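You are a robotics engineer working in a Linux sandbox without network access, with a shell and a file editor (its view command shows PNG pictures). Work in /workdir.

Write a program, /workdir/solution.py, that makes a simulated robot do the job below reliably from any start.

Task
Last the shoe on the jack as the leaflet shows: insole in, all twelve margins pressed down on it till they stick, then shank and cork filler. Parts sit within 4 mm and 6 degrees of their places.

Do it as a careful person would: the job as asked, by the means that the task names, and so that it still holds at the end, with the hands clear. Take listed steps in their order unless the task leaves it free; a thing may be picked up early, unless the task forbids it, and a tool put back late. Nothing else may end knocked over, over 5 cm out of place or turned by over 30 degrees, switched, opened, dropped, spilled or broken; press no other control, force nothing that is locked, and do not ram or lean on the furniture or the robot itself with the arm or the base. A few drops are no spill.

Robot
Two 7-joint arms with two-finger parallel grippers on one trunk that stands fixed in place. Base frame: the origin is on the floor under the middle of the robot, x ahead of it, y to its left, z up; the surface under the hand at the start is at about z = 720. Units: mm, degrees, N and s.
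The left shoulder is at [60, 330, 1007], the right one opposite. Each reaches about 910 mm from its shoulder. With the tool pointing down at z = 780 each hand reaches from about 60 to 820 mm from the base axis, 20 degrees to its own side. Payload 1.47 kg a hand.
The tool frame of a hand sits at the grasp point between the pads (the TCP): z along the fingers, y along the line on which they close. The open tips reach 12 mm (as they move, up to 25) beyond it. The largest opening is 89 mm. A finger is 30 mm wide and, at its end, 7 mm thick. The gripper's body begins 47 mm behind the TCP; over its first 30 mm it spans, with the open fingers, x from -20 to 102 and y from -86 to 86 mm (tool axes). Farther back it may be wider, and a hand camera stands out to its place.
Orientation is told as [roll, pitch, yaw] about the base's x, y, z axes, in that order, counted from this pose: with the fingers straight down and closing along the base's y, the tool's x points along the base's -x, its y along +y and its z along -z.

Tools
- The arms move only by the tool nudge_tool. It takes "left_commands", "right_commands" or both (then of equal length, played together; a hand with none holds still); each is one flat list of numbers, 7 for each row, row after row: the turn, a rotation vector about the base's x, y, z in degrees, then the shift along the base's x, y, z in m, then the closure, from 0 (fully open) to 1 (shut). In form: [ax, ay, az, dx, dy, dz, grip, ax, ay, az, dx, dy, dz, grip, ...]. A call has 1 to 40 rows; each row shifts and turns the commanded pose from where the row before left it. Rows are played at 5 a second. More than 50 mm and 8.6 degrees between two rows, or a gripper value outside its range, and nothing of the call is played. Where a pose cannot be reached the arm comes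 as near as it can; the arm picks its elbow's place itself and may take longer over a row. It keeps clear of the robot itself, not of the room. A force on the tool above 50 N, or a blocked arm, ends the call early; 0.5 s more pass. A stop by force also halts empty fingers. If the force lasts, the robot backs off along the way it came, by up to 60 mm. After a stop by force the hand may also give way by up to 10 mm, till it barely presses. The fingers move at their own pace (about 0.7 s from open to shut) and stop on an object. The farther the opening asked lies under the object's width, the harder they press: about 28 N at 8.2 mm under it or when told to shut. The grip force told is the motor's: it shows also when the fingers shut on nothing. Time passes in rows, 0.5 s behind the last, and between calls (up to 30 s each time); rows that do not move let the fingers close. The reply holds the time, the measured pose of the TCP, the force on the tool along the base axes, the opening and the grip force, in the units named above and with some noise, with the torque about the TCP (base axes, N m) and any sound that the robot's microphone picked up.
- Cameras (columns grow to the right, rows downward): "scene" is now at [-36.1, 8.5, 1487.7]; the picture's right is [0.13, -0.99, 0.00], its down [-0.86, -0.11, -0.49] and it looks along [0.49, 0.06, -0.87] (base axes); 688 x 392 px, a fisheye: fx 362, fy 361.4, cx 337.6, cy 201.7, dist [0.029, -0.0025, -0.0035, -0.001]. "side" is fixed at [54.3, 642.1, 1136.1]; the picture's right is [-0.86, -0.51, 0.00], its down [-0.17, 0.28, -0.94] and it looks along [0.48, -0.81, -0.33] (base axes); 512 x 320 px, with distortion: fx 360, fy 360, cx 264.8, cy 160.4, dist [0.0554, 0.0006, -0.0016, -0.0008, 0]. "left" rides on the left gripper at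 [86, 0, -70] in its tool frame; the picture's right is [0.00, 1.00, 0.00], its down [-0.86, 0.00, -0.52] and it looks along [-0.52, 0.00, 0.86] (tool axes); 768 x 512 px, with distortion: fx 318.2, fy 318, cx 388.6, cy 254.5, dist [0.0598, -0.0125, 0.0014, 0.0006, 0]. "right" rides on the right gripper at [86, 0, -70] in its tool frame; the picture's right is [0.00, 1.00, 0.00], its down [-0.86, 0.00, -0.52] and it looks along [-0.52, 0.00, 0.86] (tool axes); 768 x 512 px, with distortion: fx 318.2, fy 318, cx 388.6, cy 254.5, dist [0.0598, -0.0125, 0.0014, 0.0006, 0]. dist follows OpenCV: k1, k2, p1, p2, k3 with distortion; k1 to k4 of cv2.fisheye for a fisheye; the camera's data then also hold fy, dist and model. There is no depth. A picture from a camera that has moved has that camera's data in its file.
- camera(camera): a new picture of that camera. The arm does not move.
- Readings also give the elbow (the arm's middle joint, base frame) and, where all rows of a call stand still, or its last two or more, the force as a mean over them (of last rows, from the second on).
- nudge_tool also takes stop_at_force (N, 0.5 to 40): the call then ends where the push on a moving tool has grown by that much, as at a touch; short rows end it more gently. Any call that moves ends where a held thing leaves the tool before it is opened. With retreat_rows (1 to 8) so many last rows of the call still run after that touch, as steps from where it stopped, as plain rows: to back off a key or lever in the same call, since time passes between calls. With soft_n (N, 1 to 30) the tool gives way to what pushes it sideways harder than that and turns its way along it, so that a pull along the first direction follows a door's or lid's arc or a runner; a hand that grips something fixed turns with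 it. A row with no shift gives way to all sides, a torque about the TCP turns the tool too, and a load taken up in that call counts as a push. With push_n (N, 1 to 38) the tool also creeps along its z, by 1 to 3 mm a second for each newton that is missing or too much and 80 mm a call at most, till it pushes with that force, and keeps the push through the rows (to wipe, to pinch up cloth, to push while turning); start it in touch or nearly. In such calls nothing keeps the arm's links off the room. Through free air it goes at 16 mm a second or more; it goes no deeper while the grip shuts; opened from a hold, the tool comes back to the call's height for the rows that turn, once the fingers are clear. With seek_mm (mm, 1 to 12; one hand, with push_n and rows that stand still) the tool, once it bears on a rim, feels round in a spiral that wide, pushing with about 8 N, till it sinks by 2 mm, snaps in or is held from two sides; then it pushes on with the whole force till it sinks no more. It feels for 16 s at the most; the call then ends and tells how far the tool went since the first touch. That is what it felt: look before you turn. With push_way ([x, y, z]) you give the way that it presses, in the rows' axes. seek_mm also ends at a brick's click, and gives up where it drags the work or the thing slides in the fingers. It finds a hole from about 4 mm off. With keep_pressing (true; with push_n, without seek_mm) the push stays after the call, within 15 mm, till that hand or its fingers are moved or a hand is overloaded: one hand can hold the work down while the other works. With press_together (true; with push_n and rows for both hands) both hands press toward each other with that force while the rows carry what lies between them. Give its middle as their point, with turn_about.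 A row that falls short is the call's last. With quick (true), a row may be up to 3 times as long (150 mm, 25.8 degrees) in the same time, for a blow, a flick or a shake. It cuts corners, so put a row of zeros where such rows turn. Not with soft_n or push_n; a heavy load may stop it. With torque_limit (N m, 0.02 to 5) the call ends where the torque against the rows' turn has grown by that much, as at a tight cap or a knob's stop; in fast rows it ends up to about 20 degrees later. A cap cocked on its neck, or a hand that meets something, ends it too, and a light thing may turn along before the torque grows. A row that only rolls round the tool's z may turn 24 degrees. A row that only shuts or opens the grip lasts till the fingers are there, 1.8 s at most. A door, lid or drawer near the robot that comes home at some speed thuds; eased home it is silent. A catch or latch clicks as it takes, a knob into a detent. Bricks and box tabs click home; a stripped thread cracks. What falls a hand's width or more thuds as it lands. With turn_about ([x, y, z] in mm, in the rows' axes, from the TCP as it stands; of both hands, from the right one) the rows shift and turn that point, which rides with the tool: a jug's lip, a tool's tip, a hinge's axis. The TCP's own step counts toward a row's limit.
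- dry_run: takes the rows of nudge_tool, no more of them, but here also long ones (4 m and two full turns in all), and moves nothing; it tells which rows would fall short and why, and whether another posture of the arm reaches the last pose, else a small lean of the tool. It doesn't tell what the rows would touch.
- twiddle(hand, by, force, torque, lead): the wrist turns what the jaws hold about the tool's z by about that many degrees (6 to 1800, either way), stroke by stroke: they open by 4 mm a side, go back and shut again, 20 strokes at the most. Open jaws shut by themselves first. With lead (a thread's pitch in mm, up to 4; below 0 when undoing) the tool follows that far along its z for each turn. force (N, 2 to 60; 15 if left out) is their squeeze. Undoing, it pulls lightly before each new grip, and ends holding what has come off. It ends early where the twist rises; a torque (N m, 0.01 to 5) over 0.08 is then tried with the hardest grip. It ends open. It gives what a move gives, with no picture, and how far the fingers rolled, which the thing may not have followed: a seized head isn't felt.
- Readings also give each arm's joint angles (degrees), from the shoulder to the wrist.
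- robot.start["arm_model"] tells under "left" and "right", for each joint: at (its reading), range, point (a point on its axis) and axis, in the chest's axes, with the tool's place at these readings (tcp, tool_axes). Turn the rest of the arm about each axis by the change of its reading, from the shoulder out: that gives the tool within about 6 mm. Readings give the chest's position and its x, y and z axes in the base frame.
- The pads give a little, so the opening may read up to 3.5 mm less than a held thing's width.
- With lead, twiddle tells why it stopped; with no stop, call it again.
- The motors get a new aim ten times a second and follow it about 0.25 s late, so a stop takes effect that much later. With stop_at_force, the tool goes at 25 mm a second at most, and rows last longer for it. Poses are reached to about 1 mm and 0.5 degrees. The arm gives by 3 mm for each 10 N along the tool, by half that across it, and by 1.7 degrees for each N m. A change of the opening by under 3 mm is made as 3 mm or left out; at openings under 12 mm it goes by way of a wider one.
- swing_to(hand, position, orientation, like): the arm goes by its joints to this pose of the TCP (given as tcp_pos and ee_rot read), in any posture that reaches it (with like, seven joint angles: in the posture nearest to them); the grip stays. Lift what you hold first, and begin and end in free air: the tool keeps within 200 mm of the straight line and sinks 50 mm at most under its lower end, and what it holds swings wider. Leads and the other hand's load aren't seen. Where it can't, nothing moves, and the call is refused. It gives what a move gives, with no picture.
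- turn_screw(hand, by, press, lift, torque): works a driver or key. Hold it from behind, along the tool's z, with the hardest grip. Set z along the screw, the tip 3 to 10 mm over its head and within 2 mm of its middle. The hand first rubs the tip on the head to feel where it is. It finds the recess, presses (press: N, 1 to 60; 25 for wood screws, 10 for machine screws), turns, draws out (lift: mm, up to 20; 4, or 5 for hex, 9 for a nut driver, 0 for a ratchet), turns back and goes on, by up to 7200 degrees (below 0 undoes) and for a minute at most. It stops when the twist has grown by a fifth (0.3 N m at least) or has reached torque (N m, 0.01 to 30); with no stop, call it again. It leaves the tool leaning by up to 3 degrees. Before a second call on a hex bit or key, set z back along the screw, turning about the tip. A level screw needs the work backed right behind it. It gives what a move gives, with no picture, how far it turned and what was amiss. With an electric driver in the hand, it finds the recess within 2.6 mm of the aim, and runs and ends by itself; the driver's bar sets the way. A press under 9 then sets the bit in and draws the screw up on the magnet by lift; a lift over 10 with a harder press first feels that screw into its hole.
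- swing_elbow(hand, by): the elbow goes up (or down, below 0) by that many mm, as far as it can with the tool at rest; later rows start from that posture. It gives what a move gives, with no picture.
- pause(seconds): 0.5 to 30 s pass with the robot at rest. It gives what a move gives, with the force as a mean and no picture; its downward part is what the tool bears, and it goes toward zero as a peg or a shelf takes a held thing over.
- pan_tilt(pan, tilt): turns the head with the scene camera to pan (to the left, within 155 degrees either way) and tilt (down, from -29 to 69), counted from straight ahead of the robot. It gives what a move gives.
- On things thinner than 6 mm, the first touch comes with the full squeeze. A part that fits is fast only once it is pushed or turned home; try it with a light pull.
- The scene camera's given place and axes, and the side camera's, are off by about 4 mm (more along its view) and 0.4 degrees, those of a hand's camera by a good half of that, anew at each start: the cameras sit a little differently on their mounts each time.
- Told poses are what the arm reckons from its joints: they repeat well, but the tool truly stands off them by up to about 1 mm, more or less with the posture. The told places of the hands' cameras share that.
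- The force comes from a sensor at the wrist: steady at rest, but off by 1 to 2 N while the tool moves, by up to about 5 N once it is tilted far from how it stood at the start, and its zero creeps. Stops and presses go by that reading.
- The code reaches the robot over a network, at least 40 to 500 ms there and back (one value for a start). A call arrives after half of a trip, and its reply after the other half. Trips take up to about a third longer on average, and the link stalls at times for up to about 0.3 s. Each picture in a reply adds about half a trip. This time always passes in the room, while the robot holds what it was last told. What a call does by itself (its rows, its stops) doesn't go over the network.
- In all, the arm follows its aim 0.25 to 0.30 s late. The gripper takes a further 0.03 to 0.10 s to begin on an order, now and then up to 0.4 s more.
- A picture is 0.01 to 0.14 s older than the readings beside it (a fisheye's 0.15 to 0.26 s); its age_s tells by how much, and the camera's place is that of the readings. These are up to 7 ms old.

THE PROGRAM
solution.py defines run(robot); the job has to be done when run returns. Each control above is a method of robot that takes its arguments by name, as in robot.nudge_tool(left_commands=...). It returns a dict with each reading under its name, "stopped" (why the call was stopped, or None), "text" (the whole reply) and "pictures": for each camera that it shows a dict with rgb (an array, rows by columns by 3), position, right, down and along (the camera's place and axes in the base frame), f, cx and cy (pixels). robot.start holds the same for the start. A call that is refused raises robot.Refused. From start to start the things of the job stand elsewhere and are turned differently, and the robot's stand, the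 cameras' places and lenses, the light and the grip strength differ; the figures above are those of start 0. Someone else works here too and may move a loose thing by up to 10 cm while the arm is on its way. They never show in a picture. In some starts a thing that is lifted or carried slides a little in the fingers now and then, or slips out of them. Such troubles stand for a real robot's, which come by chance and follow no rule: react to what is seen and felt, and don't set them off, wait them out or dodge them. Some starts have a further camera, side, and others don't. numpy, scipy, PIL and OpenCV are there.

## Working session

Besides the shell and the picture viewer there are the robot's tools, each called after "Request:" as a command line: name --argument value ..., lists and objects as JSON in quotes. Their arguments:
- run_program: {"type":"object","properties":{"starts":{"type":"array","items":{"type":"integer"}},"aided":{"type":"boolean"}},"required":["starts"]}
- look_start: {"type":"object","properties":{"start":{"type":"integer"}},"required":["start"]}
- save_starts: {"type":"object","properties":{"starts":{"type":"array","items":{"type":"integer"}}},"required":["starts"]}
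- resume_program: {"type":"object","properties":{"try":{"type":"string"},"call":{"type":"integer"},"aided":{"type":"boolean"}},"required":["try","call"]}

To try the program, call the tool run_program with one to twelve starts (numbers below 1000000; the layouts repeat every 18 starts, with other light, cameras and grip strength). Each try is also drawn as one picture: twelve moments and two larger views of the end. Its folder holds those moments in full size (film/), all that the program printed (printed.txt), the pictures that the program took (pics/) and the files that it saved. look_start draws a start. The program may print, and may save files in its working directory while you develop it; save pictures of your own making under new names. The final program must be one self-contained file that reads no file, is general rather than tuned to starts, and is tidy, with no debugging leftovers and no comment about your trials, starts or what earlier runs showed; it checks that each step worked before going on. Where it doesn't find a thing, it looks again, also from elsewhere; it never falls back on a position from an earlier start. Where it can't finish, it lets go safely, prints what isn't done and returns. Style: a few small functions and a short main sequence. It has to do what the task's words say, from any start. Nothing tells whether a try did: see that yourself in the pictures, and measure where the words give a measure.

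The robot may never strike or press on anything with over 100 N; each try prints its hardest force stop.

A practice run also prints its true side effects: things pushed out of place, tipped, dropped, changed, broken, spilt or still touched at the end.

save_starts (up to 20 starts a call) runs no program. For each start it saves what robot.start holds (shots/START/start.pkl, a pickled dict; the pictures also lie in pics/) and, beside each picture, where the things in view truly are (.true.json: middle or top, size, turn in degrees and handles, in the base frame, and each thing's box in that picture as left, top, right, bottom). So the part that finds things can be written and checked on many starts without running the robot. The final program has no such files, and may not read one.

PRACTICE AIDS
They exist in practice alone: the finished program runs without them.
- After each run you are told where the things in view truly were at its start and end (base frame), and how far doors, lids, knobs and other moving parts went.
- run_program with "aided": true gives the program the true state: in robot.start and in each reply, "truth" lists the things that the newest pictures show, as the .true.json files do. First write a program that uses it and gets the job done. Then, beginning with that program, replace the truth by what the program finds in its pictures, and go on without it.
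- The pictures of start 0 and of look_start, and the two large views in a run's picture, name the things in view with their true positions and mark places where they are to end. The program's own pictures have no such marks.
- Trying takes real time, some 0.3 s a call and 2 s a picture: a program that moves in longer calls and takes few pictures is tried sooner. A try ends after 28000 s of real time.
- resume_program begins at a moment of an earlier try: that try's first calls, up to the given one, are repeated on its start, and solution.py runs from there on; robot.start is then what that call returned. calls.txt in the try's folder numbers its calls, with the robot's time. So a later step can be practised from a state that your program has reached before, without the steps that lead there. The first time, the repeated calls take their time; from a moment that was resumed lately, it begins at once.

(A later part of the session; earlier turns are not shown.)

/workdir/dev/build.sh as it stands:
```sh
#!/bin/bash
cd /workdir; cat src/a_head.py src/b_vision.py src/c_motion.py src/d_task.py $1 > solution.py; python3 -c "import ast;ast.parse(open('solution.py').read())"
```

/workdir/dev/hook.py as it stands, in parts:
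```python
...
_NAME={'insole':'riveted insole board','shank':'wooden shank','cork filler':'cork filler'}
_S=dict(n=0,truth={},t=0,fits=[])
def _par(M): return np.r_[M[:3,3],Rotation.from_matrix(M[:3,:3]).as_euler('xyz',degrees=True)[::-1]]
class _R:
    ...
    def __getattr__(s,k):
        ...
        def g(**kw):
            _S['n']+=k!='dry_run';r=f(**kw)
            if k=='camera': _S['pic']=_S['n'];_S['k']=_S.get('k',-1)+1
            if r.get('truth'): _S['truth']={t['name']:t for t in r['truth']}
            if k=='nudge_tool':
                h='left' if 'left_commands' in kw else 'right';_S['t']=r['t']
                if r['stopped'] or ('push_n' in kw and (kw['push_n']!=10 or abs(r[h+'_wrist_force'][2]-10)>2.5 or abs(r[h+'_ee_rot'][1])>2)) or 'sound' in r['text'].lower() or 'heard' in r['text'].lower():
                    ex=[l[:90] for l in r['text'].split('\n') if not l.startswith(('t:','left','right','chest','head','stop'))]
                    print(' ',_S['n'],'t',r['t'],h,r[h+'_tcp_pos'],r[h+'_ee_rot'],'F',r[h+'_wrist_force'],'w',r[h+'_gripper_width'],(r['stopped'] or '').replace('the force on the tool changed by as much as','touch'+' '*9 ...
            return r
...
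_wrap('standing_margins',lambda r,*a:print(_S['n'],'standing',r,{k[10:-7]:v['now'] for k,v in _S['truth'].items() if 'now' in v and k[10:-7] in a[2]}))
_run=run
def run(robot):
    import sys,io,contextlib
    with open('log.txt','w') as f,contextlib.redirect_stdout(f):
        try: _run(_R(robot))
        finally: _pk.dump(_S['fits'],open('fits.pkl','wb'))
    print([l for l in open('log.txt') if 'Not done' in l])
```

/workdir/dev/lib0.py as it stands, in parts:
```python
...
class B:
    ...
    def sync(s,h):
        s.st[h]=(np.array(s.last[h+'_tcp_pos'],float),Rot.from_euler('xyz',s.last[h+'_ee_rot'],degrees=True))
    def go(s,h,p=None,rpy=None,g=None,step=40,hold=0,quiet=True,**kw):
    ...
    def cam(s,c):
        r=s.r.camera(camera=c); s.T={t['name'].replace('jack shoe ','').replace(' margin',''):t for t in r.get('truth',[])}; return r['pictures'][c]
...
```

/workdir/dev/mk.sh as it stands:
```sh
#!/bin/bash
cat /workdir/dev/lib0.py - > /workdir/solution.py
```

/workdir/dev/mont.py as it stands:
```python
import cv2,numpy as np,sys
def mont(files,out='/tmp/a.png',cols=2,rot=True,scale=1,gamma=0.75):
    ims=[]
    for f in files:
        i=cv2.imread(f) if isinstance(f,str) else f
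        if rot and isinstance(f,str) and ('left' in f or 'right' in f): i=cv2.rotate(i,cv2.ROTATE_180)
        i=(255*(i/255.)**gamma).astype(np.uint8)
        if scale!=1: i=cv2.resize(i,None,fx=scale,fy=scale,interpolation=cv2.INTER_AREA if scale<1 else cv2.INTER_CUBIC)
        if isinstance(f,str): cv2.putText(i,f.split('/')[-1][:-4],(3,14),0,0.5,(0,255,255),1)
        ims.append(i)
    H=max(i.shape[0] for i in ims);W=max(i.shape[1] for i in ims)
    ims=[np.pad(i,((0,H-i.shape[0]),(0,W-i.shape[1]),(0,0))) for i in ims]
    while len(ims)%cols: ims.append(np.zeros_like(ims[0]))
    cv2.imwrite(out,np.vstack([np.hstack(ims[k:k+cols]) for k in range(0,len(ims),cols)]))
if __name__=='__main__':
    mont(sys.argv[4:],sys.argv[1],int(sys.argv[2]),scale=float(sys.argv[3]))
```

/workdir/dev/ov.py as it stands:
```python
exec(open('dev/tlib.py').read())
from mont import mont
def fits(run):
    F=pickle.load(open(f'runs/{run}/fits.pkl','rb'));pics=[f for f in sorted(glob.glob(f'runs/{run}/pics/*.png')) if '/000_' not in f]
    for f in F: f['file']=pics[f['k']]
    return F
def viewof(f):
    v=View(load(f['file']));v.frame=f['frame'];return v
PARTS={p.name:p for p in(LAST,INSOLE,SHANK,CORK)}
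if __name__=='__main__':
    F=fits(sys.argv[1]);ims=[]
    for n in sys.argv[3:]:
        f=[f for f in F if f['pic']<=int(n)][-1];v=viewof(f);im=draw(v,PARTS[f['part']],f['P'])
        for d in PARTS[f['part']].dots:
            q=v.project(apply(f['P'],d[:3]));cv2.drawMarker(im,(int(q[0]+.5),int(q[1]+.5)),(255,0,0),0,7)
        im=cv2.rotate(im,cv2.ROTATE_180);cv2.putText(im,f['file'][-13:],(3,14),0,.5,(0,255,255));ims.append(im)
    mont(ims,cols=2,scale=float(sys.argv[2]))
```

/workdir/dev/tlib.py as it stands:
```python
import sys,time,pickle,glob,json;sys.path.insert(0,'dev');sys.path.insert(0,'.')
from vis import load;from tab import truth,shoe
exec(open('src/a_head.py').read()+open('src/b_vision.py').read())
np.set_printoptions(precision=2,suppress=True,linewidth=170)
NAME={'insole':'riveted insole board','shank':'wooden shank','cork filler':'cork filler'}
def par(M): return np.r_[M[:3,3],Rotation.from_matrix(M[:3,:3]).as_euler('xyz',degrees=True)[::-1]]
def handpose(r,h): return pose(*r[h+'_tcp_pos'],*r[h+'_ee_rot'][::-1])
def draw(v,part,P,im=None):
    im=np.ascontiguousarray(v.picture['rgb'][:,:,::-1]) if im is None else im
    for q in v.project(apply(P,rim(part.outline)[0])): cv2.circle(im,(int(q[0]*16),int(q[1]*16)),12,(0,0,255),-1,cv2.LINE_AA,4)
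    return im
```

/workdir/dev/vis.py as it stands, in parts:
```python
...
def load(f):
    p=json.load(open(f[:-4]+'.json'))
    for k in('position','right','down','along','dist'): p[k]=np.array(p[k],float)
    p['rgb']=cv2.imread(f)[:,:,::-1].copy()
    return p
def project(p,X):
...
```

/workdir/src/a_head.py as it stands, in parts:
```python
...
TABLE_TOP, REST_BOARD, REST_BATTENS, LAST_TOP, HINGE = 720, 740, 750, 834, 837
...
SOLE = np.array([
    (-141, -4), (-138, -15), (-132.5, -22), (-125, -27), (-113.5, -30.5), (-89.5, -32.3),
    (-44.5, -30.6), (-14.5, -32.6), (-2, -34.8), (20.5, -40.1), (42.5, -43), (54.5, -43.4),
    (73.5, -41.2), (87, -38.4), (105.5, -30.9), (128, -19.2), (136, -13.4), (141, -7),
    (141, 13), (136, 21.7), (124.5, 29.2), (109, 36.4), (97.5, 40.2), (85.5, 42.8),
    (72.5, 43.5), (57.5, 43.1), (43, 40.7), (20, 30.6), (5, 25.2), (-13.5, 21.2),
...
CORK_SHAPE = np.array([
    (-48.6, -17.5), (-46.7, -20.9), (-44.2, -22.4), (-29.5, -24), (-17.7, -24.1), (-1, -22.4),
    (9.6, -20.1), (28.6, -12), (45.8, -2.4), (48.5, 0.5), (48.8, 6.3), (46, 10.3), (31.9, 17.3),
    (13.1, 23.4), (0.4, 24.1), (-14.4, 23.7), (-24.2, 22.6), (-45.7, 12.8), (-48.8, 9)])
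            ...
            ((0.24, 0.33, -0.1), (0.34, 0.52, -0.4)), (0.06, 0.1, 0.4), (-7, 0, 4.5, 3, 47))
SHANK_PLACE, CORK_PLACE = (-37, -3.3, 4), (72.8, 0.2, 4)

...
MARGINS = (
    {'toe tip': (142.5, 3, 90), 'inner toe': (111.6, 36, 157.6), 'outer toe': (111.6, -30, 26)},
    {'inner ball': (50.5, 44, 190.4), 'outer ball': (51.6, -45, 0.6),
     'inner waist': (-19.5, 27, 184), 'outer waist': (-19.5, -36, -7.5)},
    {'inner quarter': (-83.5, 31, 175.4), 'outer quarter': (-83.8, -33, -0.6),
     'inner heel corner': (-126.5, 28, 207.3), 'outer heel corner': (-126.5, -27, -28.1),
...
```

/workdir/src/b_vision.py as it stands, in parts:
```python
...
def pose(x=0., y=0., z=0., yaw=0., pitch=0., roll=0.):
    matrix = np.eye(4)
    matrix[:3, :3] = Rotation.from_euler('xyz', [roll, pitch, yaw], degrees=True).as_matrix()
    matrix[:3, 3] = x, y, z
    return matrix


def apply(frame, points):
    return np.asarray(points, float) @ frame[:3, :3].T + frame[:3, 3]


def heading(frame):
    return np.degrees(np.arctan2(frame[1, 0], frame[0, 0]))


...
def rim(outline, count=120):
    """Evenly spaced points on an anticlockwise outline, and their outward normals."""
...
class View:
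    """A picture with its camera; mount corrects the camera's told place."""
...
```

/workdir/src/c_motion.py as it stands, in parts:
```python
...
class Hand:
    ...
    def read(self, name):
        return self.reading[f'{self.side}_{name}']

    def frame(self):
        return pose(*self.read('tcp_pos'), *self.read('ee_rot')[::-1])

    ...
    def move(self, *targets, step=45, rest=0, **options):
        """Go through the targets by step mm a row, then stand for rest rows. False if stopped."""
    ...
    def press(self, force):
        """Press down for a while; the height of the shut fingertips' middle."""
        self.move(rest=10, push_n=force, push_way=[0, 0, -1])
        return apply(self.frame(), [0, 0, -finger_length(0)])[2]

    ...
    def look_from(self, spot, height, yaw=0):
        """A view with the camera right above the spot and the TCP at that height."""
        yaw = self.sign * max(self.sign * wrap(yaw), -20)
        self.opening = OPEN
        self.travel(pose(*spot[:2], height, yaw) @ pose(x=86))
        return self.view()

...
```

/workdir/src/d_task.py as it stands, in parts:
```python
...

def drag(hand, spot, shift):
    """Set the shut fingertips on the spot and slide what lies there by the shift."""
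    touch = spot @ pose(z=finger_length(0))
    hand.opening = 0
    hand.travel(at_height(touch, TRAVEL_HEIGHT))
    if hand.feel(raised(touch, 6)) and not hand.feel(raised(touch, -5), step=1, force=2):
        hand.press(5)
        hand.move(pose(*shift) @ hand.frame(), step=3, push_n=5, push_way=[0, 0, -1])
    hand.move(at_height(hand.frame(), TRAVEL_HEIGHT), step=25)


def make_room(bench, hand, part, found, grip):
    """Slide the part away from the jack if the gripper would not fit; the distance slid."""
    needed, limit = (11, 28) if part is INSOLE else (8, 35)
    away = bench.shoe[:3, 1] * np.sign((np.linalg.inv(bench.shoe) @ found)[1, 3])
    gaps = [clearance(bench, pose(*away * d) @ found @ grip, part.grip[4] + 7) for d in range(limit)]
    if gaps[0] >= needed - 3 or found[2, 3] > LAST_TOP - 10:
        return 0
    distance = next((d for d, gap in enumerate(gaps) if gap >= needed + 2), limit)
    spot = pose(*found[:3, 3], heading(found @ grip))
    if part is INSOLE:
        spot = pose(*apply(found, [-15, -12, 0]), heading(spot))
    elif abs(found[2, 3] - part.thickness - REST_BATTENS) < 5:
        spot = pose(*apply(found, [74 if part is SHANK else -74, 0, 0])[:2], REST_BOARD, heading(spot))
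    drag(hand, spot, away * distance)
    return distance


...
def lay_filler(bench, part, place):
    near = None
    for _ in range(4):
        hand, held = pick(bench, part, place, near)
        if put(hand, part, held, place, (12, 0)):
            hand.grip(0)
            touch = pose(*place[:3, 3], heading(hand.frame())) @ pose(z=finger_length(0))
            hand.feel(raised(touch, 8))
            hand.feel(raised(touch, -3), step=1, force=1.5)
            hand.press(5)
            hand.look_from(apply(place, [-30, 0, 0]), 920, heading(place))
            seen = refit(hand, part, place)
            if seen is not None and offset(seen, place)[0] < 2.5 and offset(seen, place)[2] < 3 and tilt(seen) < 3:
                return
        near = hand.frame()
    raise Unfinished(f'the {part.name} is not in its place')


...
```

```bash
cd /workdir; cat > /tmp/v.py <<'EOF'
exec(open('dev/ov.py').read().split("if __name__")[0])
from vis import grid
F=fits('016_start18');S=[f for f in F if f['part']=='last'][0]['P'];S=pose(462.3,-24.8,834,0)
f=F[-1];v=viewof(f);pic=load(f['file']);mount=np.linalg.inv(View(pic).frame)@f['frame']
def orth(v,z,u0,u1,res=.125):
    U,V=np.meshgrid(np.arange(u0,u1,res),-np.arange(-50,50,res));q=v.project(apply(S,np.dstack([U,V,0*U+z-834]))).astype(np.float32)
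    im=cv2.remap(v.picture['rgb'],q[...,0],q[...,1],cv2.INTER_CUBIC)[:,:,::-1].copy()
    return (255*(im/255.)**.7).astype(np.uint8)
pics=[p for p in sorted(glob.glob('runs/016_start18/pics/*right.png'))];print([p[-13:-10] for p in pics])
ims=[]
for v,z in((View(load(pics[5]),mount),840),(v,841.4)):
    im=orth(v,z,-10,150)
    for x,y,_ in rim(CORK_SHAPE)[0]: cv2.circle(im,(int((x+72.8+10)*8),int((50-y-.2)*8)),1,(0,0,255),-1)
    for x,y,_ in rim(SOLE,300)[0]: cv2.circle(im,(int((x+10)*8),int((50-y)*8)),1,(255,0,0),-1)
    ims.append(im)
cv2.imwrite('/tmp/a.png',np.vstack(ims))
EOF
python3 /tmp/v.py
```

```text
['000', '005', '008', '010', '072', '099', '131', '133', '138', '143', '147', '150', '152', '162', '163', '168', '178', '183', '187', '190', '192', '202', '203']
```

View /tmp/a.png

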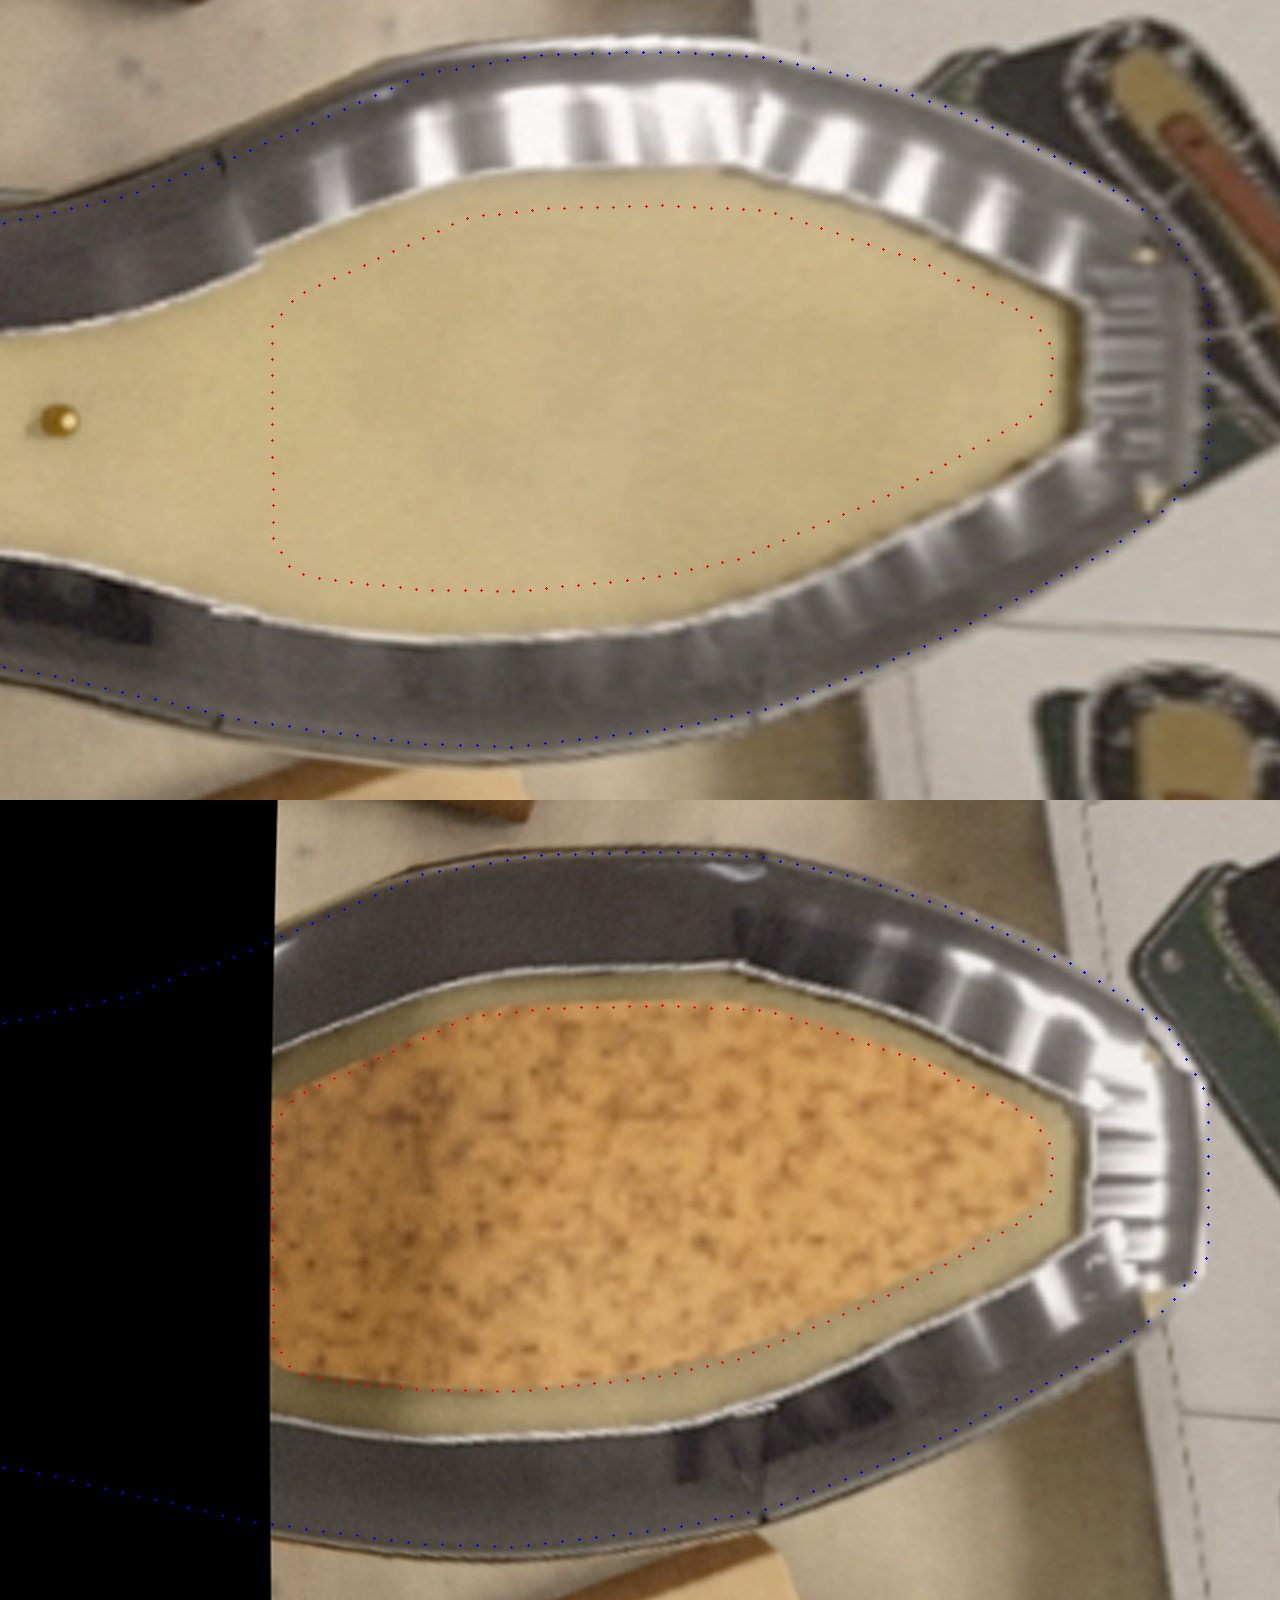

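```bash
cd /workdir; tail -22 runs/016_start18/calls.txt | tr '\n' ';'; bash dev/mk.sh <<'EOF'
def run(robot):
    b=B(robot);h='right'
    def st(tag):
        b.cam('right');c=b.T.get('cork filler');i=b.T.get('riveted insole board');r=b.last
        print(tag,r[h+'_tcp_pos'],r[h+'_wrist_force'],c['centre'],c['yaw'],c['tilt'],c['foot_top_z'],i['centre'],i['yaw'])
    b.go(h,[530,-24,900],[0,0,0],1,hold=3);b.go(h,[530,-24,872]);b.go(h,[530,-24,860],step=1,stop_at_force=1.5)
    b.go(h,hold=8,push_n=2);b.sync(h);st('0')
    for d in [(0,-1)]*8+[(0,1)]*3+[(1,0)]*6+[(-2,0)]*8+[(2,0)]*4+[(0,1)]*6:
        b.go(h,b.st[h][0]+[*d,0],hold=1,push_n=2);b.st[h][0][2]=b.last[h+'_tcp_pos'][2];st(d)
EOF
```

```text
148 321.2 s nudge_tool;149 327.4 s nudge_tool;150 327.8 s camera;151 331.9 s nudge_tool;152 333.4 s nudge_tool;153 335.2 s nudge_tool;154 335.6 s camera;155 339.5 s nudge_tool;156 339.9 s camera;157 344.6 s nudge_tool;158 345.1 s camera;159 348.9 s nudge_tool;160 350.4 s nudge_tool;161 352.4 s nudge_tool;162 354.1 s nudge_tool;163 357.7 s nudge_tool;164 360.7 s nudge_tool;165 363.8 s nudge_tool;166 365.7 s nudge_tool;167 366.1 s camera;168 366.8 s camera;169 371.4 s nudge_tool;
```

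Request:
resume_program --try "016_start18" --call 152 --aided true

```text
start 18: the program crashed; ended at 337 s after 3 calls; force stops 2, the hardest at 75 N; side effects: ls filler is still touched; picture: runs/017_start18/film.png
truly, at the start (base frame, mm): riveted insole board middle [416.0, 131.0, 754.0], turned -17.0 degrees; wooden shank middle [392.0, -185.0, 752.0], turned 19.0 degrees; cork filler middle [531.0, -137.0, 752.0], turned 19.0 degrees; jack shoe inner quarter margin middle [379.0, 9.0, 847.0], turned to 102.0 degrees (shut 0.0, open 102.0); jack shoe inner heel corner margin middle [334.0, 6.0, 847.0], turned to 102.0 degrees (shut 0.0, open 102.0); jack shoe inner waist margin middle [443.0, 8.0, 848.0], turned to 102.0 degrees (shut 0.0, open 102.0); jack shoe heel back margin middle [316.0, -25.0, 847.0], turned to 102.0 degrees (shut 0.0, open 102.0); jack shoe inner ball margin middle [512.0, 22.0, 849.0], turned to 102.0 degrees (shut 0.0, open 102.0); jack shoe outer heel corner margin middle [334.0, -55.0, 847.0], turned to 102.0 degrees (shut 0.0, open 102.0); jack shoe outer quarter margin middle [378.0, -61.0, 846.0], turned to 102.0 degrees (shut 0.0, open 102.0); jack shoe outer waist margin middle [443.0, -65.0, 847.0], turned to 102.0 degrees (shut 0.0, open 102.0); jack shoe outer ball margin middle [514.0, -74.0, 848.0], turned to 102.0 degrees (shut 0.0, open 102.0); jack shoe inner toe margin middle [575.0, 14.0, 847.0], turned to 102.0 degrees (shut 0.0, open 102.0); insole rest middle [416.0, 131.0, 735.0], turned -17.0 degrees; jack shoe outer toe margin middle [575.0, -58.0, 847.0], turned to 102.0 degrees (shut 0.0, open 102.0); jack shoe toe tip margin middle [608.0, -22.0, 846.0], turned to 102.0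 degrees (shut 0.0, open 102.0)
truly, at the end (base frame, mm): riveted insole board middle [462.0, -25.0, 838.0], turned 0.0 degrees; wooden shank middle [425.0, -26.0, 839.0], turned 0.0 degrees; cork filler middle [525.0, -139.0, 764.0], turned 13.0 degrees; filler rest middle [468.0, -167.0, 735.0], turned 21.0 degrees; jack shoe outer ball margin middle [514.0, -59.0, 839.0], turned to 0.5 degrees (shut 0.0, open 102.0); jack shoe outer toe margin middle [570.0, -47.0, 839.0], turned to 0.5 degrees (shut 0.0, open 102.0); jack shoe outer waist margin middle [444.0, -52.0, 839.0], turned to 0.5 degrees (shut 0.0, open 102.0); jack shoe toe tip margin middle [596.0, -22.0, 839.0], turned to 0.5 degrees (shut 0.0, open 102.0); jack shoe inner ball margin middle [515.0, 7.0, 839.0], turned to 0.5 degrees (shut 0.0, open 102.0); jack shoe inner toe margin middle [570.0, 2.0, 839.0], turned to 0.5 degrees (shut 0.0, open 102.0); jack shoe inner waist margin middle [444.0, -7.0, 839.0], turned to 0.5 degrees (shut 0.0, open 102.0); jack shoe outer quarter margin middle [379.0, -48.0, 839.0], turned to 0.5 degrees (shut 0.0, open 102.0); jack shoe inner quarter margin middle [378.0, -4.0, 839.0], turned to 0.6 degrees (shut 0.0, open 102.0); jack shoe outer heel corner margin middle [341.0, -43.0, 839.0], turned to 0.5 degrees (shut 0.0, open 102.0); jack shoe heel back margin middle [330.0, -25.0, 839.0], turned to 0.5 degrees (shut 0.0, open 102.0); jack shoe inner heel corner margin middle [341.0, -7.0, 839.0], turned to 0.5 degrees (shut 0.0, open 102.0)
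truly, parts that move: jack shoe inner quarter margin turns from 0 (shut) to 102 (open) degrees: 102 at the start, -0 to 102 on the way, 0.6 at the end; jack shoe inner heel corner margin turns from 0 (shut) to 102 (open) degrees: 102 at the start, -0 to 102 on the way, 0.5 at the end; jack shoe inner waist margin turns from 0 (shut) to 102 (open) degrees: 102 at the start, -0 to 116.6 on the way, 0.5 at the end; jack shoe heel back margin turns from 0 (shut) to 102 (open) degrees: 102 at the start, -0 to 102 on the way, 0.5 at the end; jack shoe inner ball margin turns from 0 (shut) to 102 (open) degrees: 102 at the start, -0 to 102 on the way, 0.5 at the end; jack shoe outer heel corner margin turns from 0 (shut) to 102 (open) degrees: 102 at the start, -0 to 102 on the way, 0.5 at the end; jack shoe outer quarter margin turns from 0 (shut) to 102 (open) degrees: 102 at the start, -0 to 102 on the way, 0.5 at the end; jack shoe outer waist margin turns from 0 (shut) to 102 (open) degrees: 102 at the start, -0 to 114.6 on the way, 0.5 at the end
 t 335.1 [519.5, -139.9, 784.0] [0.2, 1.6, 15.1] F [1.7, -1.1, -0.7] M [0.07, 0.18, 0.02] w 47.2 19.4 stopped in row 4 (right hand): the force on the tool passed its limit at 58 
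 t 336.6 [520.3, -139.3, 785.8] [1.5, 2.4, 15.9] F [2.1, -1.5, -1.5] M [0.04, 0.27, -0.02] w 47.2 24.0 stopped in row 3 (right hand): the force on the tool passed its limit at 75 
Traceback (most recent call last):
  File "solution.py", line 42, in run
    b.go(h,[530,-24,900],[0,0,0],1,hold=3);b.go(h,[530,-24,872]);b.go(h,[530,-24,860],step=1,stop_at_force=1.5)
                                                                 ~~~~^^^^^^^^^^^^^^^^^^^^^^^^^^^^^^^^^^^^^^^^^^
  File "solution.py", line 19, in go
    s.last=s.r.nudge_tool(**{h+'_commands':[float(x) for x in (list(rv/n)+list(d/n/1000)+[s.g[h]])*n+[0,0,0,0,0,0,s.g[h]]*hold]},**kw)
           ~~~~~~~~~~~~~~^^^^^^^^^^^^^^^^^^^^^^^^^^^^^^^^^^^^^^^^^^^^^^^^^^^^^^^^^^^^^^^^^^^^^^^^^^^^^^^^^^^^^^^^^^^^^^^^^^^^^^^^^^^^^
Refused: commands must be a list of 7 to 280 entries
```

```bash
cd /workdir; awk '{print $4}' runs/016_start18/calls.txt | sort | uniq -c; sed -i "s/_S\['n'\]+=k!='dry_run'/_S['n']+=1/" dev/hook.py
```

```text
     36 camera
     16 dry_run
    117 nudge_tool
```

Request:
resume_program --try "016_start18" --call 166 --aided true

```text
start 18: the program ran to its end; ended at 446 s after 75 calls; force stops 0; side effects: ls filler is still touched; picture: runs/018_start18/film.png
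truly, at the start (base frame, mm): riveted insole board middle [416.0, 131.0, 754.0], turned -17.0 degrees; wooden shank middle [392.0, -185.0, 752.0], turned 19.0 degrees; cork filler middle [531.0, -137.0, 752.0], turned 19.0 degrees; jack shoe inner quarter margin middle [379.0, 9.0, 847.0], turned to 102.0 degrees (shut 0.0, open 102.0); jack shoe inner heel corner margin middle [334.0, 6.0, 847.0], turned to 102.0 degrees (shut 0.0, open 102.0); jack shoe inner waist margin middle [443.0, 8.0, 848.0], turned to 102.0 degrees (shut 0.0, open 102.0); jack shoe heel back margin middle [316.0, -25.0, 847.0], turned to 102.0 degrees (shut 0.0, open 102.0); jack shoe inner ball margin middle [512.0, 22.0, 849.0], turned to 102.0 degrees (shut 0.0, open 102.0); jack shoe outer heel corner margin middle [334.0, -55.0, 847.0], turned to 102.0 degrees (shut 0.0, open 102.0); jack shoe outer quarter margin middle [378.0, -61.0, 846.0], turned to 102.0 degrees (shut 0.0, open 102.0); jack shoe outer waist margin middle [443.0, -65.0, 847.0], turned to 102.0 degrees (shut 0.0, open 102.0); jack shoe outer ball margin middle [514.0, -74.0, 848.0], turned to 102.0 degrees (shut 0.0, open 102.0); jack shoe inner toe margin middle [575.0, 14.0, 847.0], turned to 102.0 degrees (shut 0.0, open 102.0); insole rest middle [416.0, 131.0, 735.0], turned -17.0 degrees; jack shoe outer toe margin middle [575.0, -58.0, 847.0], turned to 102.0 degrees (shut 0.0, open 102.0); jack shoe toe tip margin middle [608.0, -22.0, 846.0], turned to 102.0 degrees (shut 0.0, open 102.0)
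truly, at the end (base frame, mm): riveted insole board middle [462.0, -25.0, 838.0], turned -1.0 degrees; wooden shank middle [424.0, -26.0, 839.0], turned -1.0 degrees; cork filler middle [533.0, -24.0, 839.0], turned 0.0 degrees; jack shoe inner ball margin middle [515.0, 7.0, 839.0], turned to 0.5 degrees (shut 0.0, open 102.0); jack shoe outer ball margin middle [514.0, -59.0, 839.0], turned to 0.5 degrees (shut 0.0, open 102.0); jack shoe outer toe margin middle [570.0, -47.0, 839.0], turned to 0.5 degrees (shut 0.0, open 102.0); jack shoe inner toe margin middle [570.0, 2.0, 839.0], turned to 0.5 degrees (shut 0.0, open 102.0); jack shoe toe tip margin middle [596.0, -22.0, 839.0], turned to 0.5 degrees (shut 0.0, open 102.0); jack shoe inner waist margin middle [444.0, -7.0, 839.0], turned to 0.5 degrees (shut 0.0, open 102.0); jack shoe outer waist margin middle [444.0, -52.0, 839.0], turned to 0.5 degrees (shut 0.0, open 102.0); jack shoe inner quarter margin middle [378.0, -4.0, 839.0], turned to 0.6 degrees (shut 0.0, open 102.0); jack shoe outer quarter margin middle [379.0, -48.0, 839.0], turned to 0.5 degrees (shut 0.0, open 102.0); jack shoe inner heel corner margin middle [341.0, -7.0, 839.0], turned to 0.5 degrees (shut 0.0, open 102.0); jack shoe outer heel corner margin middle [341.0, -43.0, 839.0], turned to 0.5 degrees (shut 0.0, open 102.0); jack shoe heel back margin middle [330.0, -25.0, 839.0], turned to 0.5 degrees (shut 0.0, open 102.0); filler rest middle [468.0, -167.0, 735.0], turned 21.0 degrees
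truly, parts that move: jack shoe inner quarter margin turns from 0 (shut) to 102 (open) degrees: 102 at the start, 0.6 to 102 on the way, 0.6 at the end; jack shoe inner heel corner margin turns from 0 (shut) to 102 (open) degrees: 102 at the start, 0.5 to 102 on the way, 0.5 at the end; jack shoe inner waist margin turns from 0 (shut) to 102 (open) degrees: 102 at the start, 0.5 to 102 on the way, 0.5 at the end; jack shoe heel back margin turns from 0 (shut) to 102 (open) degrees: 102 at the start, 0.5 to 102 on the way, 0.5 at the end; jack shoe inner ball margin turns from 0 (shut) to 102 (open) degrees: 102 at the start, 0 to 102 on the way, 0.5 at the end; jack shoe outer heel corner margin turns from 0 (shut) to 102 (open) degrees: 102 at the start, 0.5 to 102 on the way, 0.5 at the end; jack shoe outer quarter margin turns from 0 (shut) to 102 (open) degrees: 102 at the start, 0.5 to 102 on the way, 0.5 at the end; jack shoe outer waist margin turns from 0 (shut) to 102 (open) degrees: 102 at the start, 0.5 to 102 on the way, 0.5 at the end
, -25.0, 839.0] 0.0 0 [837.0, 841.0] [462.0, -25.0, 838.0] -1.0
(1, 0) [533.4, -28.9, 865.6] [-0.4, 1.2, 2.2] [537.0, -26.0, 839.0] 0.0 0 [837.0, 841.0] [462.0, -25.0, 838.0] -1.0
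(1, 0) [535.3, -29.2, 865.3] [0.4, 0.1, 1.0] [539.0, -26.0, 839.0] 0.0 0 [837.0, 841.0] [462.0, -25.0, 838.0] -1.0
(1, 0) [535.8, -28.9, 865.6] [-1.1, -0.3, 3.8] [540.0, -25.0, 839.0] 0.0 0 [837.0, 841.0] [462.0, -25.0, 838.0] -1.0
(-2, 0) [534.4, -28.6, 865.3] [1.7, 0.8, 2.4] [538.0, -25.0, 839.0] 0.0 0 [837.0, 841.0] [462.0, -25.0, 838.0] -1.0
(-2, 0) [532.6, -29.1, 865.4] [1.9, 0.4, 2.4] [536.0, -26.0, 839.0] 0.0 0 [837.0, 841.0] [462.0, -25.0, 838.0] -1.0
(-2, 0) [530.4, -29.3, 865.3] [1.2, 0.3, 2.6] [534.0, -26.0, 839.0] 0.0 0 [837.0, 841.0] [462.0, -25.0, 838.0] -1.0
(-2, 0) [527.9, -29.0, 865.4] [0.7, 0.3, 2.6] [532.0, -26.0, 839.0] 0.0 0 [837.0, 841.0] [462.0, -25.0, 838.0] -1.0
(-2, 0) [525.7, -29.0, 865.4] [0.7, 0.6, 0.7] [531.0, -26.0, 839.0] 0.0 0 [837.0, 841.0] [461.0, -25.0, 838.0] -1.0
(-2, 0) [524.5, -28.8, 865.6] [0.4, -0.1, 3.7] [529.0, -26.0, 839.0] 0.0 0 [837.0, 841.0] [461.0, -25.0, 838.0] -1.0
(-2, 0) [522.7, -28.7, 865.3] [1.9, 0.6, 2.1] [528.0, -26.0, 839.0] 0.0 0 [837.0, 841.0] [461.0, -25.0, 838.0] -1.0
(-2, 0) [520.2, -28.7, 865.4] [2.5, 0.6, 2.5] [526.0, -26.0, 839.0] 0.0 0 [837.0, 841.0] [461.0, -25.0, 838.0] -1.0
(2, 0) [521.2, -28.7, 865.3] [-0.7, -0.1, 3.0] [527.0, -25.0, 839.0] 0.0 0 [837.0, 841.0] [461.0, -25.0, 838.0] -1.0
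(2, 0) [523.9, -28.6, 865.5] [0.9, 0.7, 2.3] [529.0, -25.0, 839.0] 0.0 0 [837.0, 841.0] [461.0, -25.0, 838.0] -1.0
(2, 0) [525.7, -29.1, 865.3] [0.3, 1.1, 0.7] [531.0, -26.0, 839.0] 0.0 0 [837.0, 841.0] [461.0, -25.0, 838.0] -1.0
(2, 0) [527.8, -28.9, 865.6] [-0.6, 0.0, 3.6] [532.0, -26.0, 839.0] 0.0 0 [837.0, 841.0] [462.0, -25.0, 838.0] -1.0
(0, 1) [528.0, -28.1, 865.3] [0.3, -0.7, 2.4] [533.0, -25.0, 839.0] 0.0 0 [837.0, 841.0] [462.0, -25.0, 838.0] -1.0
(0, 1) [528.3, -27.6, 865.5] [0.0, -0.7, 2.3] [533.0, -24.0, 839.0] 0.0 0 [837.0, 841.0] [462.0, -25.0, 838.0] -1.0
(0, 1) [528.4, -26.8, 865.3] [0.0, -0.8, 2.6] [533.0, -24.0, 839.0] 0.0 0 [837.0, 841.0] [462.0, -25.0, 838.0] -1.0
(0, 1) [528.2, -24.8, 865.3] [0.0, -0.5, 2.5] [533.0, -24.0, 839.0] 0.0 0 [837.0, 841.0] [462.0, -25.0, 838.0] -1.0
(0, 1) [527.4, -23.7, 865.4] [0.5, 0.4, 0.3] [533.0, -24.0, 839.0] 0.0 0 [837.0, 841.0] [462.0, -25.0, 838.0] -1.0
(0, 1) [527.8, -23.2, 865.4] [-0.7, -1.5, 3.9] [533.0, -24.0, 839.0] 0.0 0 [837.0, 841.0] [462.0, -25.0, 838.0] -1.0
```

```bash
cd /workdir; grep -v '^ t' runs/018_start18/printed.txt | head -18 | cut -c1-130
```

```text
0 [530.0, -23.8, 866.5] [0.4, 0.6, -0.2] [534.0, -25.0, 839.0] 0.0 0 [837.0, 841.0] [462.0, -25.0, 838.0] -1.0
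(0, -1) [530.3, -25.2, 865.3] [0.7, 0.2, 1.0] [534.0, -25.0, 839.0] 0.0 0 [837.0, 841.0] [462.0, -25.0, 838.0] -1.0
(0, -1) [530.2, -25.6, 865.3] [0.6, 1.8, 2.3] [534.0, -25.0, 839.0] 0.0 0 [837.0, 841.0] [462.0, -25.0, 838.0] -1.0
(0, -1) [530.1, -27.5, 865.4] [0.7, 0.8, 0.9] [534.0, -27.0, 839.0] 0.0 0 [837.0, 841.0] [462.0, -25.0, 838.0] -1.0
(0, -1) [530.0, -27.5, 865.4] [0.1, 0.7, 3.6] [534.0, -27.0, 839.0] 0.0 0 [837.0, 841.0] [462.0, -25.0, 838.0] -1.0
(0, -1) [529.9, -28.3, 865.4] [0.7, 1.9, 2.5] [533.0, -28.0, 839.0] 0.0 0 [837.0, 841.0] [462.0, -25.0, 838.0] -1.0
(0, -1) [529.7, -29.8, 865.2] [0.6, 1.9, 2.7] [533.0, -28.0, 839.0] 0.0 0 [837.0, 841.0] [462.0, -25.0, 838.0] -1.0
(0, -1) [529.5, -31.0, 865.4] [0.3, 0.7, 0.8] [533.0, -28.0, 839.0] 0.0 0 [837.0, 841.0] [462.0, -25.0, 838.0] -1.0
(0, -1) [529.7, -31.1, 865.4] [0.6, 1.2, 2.9] [534.0, -28.0, 839.0] 0.0 0 [837.0, 841.0] [462.0, -25.0, 838.0] -1.0
(0, 1) [529.7, -31.0, 865.4] [0.3, 0.1, 2.2] [534.0, -28.0, 839.0] 0.0 0 [837.0, 841.0] [462.0, -25.0, 838.0] -1.0
(0, 1) [529.8, -30.6, 865.4] [0.0, -1.0, 2.5] [534.0, -27.0, 839.0] 0.0 0 [837.0, 841.0] [462.0, -25.0, 838.0] -1.0
(0, 1) [530.3, -29.9, 865.3] [0.0, -1.0, 2.4] [534.0, -27.0, 839.0] 0.0 0 [837.0, 841.0] [462.0, -25.0, 838.0] -1.0
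(1, 0) [531.3, -28.8, 865.4] [0.4, 0.7, 0.5] [535.0, -26.0, 839.0] 0.0 0 [837.0, 841.0] [462.0, -25.0, 838.0] -1.0
(1, 0) [531.7, -28.4, 865.2] [-1.2, -0.6, 3.8] [536.0, -25.0, 839.0] 0.0 0 [837.0, 841.0] [462.0, -25.0, 838.0] -1.0
(1, 0) [532.6, -28.3, 865.5] [-0.6, -0.2, 2.5] [537.0, -25.0, 839.0] 0.0 0 [837.0, 841.0] [462.0, -25.0, 838.0] -1.0
(1, 0) [533.4, -28.9, 865.6] [-0.4, 1.2, 2.2] [537.0, -26.0, 839.0] 0.0 0 [837.0, 841.0] [462.0, -25.0, 838.0] -1.0
(1, 0) [535.3, -29.2, 865.3] [0.4, 0.1, 1.0] [539.0, -26.0, 839.0] 0.0 0 [837.0, 841.0] [462.0, -25.0, 838.0] -1.0
(1, 0) [535.8, -28.9, 865.6] [-1.1, -0.3, 3.8] [540.0, -25.0, 839.0] 0.0 0 [837.0, 841.0] [462.0, -25.0, 838.0] -1.0
```

```bash
cd /workdir
python3 - <<'EOF'
s=open('src/a_head.py').read()
s=s.replace("(72.8, 0.2, 4)","(72.5, -1, 4)")
open('src/a_head.py','w').write(s)
s=open('src/d_task.py').read()
s=s.replace('''def drag(hand, spot, shift):''','''def drag(hand, spot, shift, force):''').replace('''        hand.press(5)
        hand.move(pose(*shift) @ hand.frame(), step=3, push_n=5,''','''        hand.press(force)
        hand.move(pose(*shift) @ hand.frame(), step=3, push_n=force,''')
s=s.replace("drag(hand, spot, away * distance)","drag(hand, spot, away * (distance + 2), 8 if spot[2, 3] == REST_BOARD else 3)")
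s=s.replace("hand.look_from(apply(place, [-30, 0, 0]), 920, heading(place))","hand.look_from(apply(place, [-48, 0, 0]), 920, heading(place))")
s=s.replace("            hand.press(5)\n","            hand.press(4)\n")
open('src/d_task.py','w').write(s)
s=open('dev/hook.py').read()
s=s.replace("        try: _run(_R(robot))\n","        try: _run(_R(robot));_end(robot)\n")
s=s.replace("_run=run\n",'''def _end(robot):
    T={t['name']:t for t in robot.camera(camera='scene').get('truth',[])};T={**_S['all'],**T}
    A,B=[],[]
    for g in MARGINS:
        for n,m in g.items():
            t=T.get(f'jack shoe {n} margin')
            if t: A.append(complex(m[0],29 if n=='inner waist' else m[1]));B.append(complex(*t['pivot'][:2]))
    if not A: return
    A=np.array(A);B=np.array(B);r=((B-B.mean())*np.conj(A-A.mean())).sum();y=45*round(np.degrees(np.angle(r))/45);r=np.exp(1j*np.radians(y));c=B.mean()-r*A.mean()
    o=[]
    for n,p in(('riveted insole board',0),('wooden shank',-37-2j),('cork filler',72.8-.3j)):
        t=T[n];e=(complex(*t['centre'][:2])-c)/r-p;o.append('%s(%.1f,%.1f z%d y%d t%d)'%(n[:1],e.real,e.imag,t['centre'][2],t['yaw']-y,t['tilt']))
    print('END t%d'%_S['t'],*o,'up',[k[10:-7] for k,t in T.items() if t.get('now',0)>2 and 'margin' in k])
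_run=run
''').replace("if r.get('truth'): _S['truth']={t['name']:t for t in r['truth']}","if r.get('truth'): _S['truth']={t['name']:t for t in r['truth']};_S.setdefault('all',{}).update(_S['truth'])").replace("_S=dict(n=0,","_S=dict(all={},n=0,")
open('dev/hook.py','w').write(s)
EOF
bash dev/build.sh dev/hook.py
cat > dev/sum.sh <<'EOF'
#!/bin/bash
# summary of the last run_program call (or run prefix $1)
cd /workdir; p=${1:-$(ls runs | tail -1 | cut -c1-3)}
for d in $(ls -d runs/${p}_* | sort -t't' -k3 -n); do echo "$(basename $d) picks $(grep -c ' picked ' $d/log.txt) grips $(grep -c ' grip ' $d/log.txt) $(grep -h ' room ' $d/log.txt | awk '$NF>0{printf "%s:%s ",$3,$NF}') $(grep -h 'END\|Not done' $d/log.txt | tr '\n' ' ') $(grep -h Error $d/printed.txt)"; done
EOF
```

```text
(no output)
```

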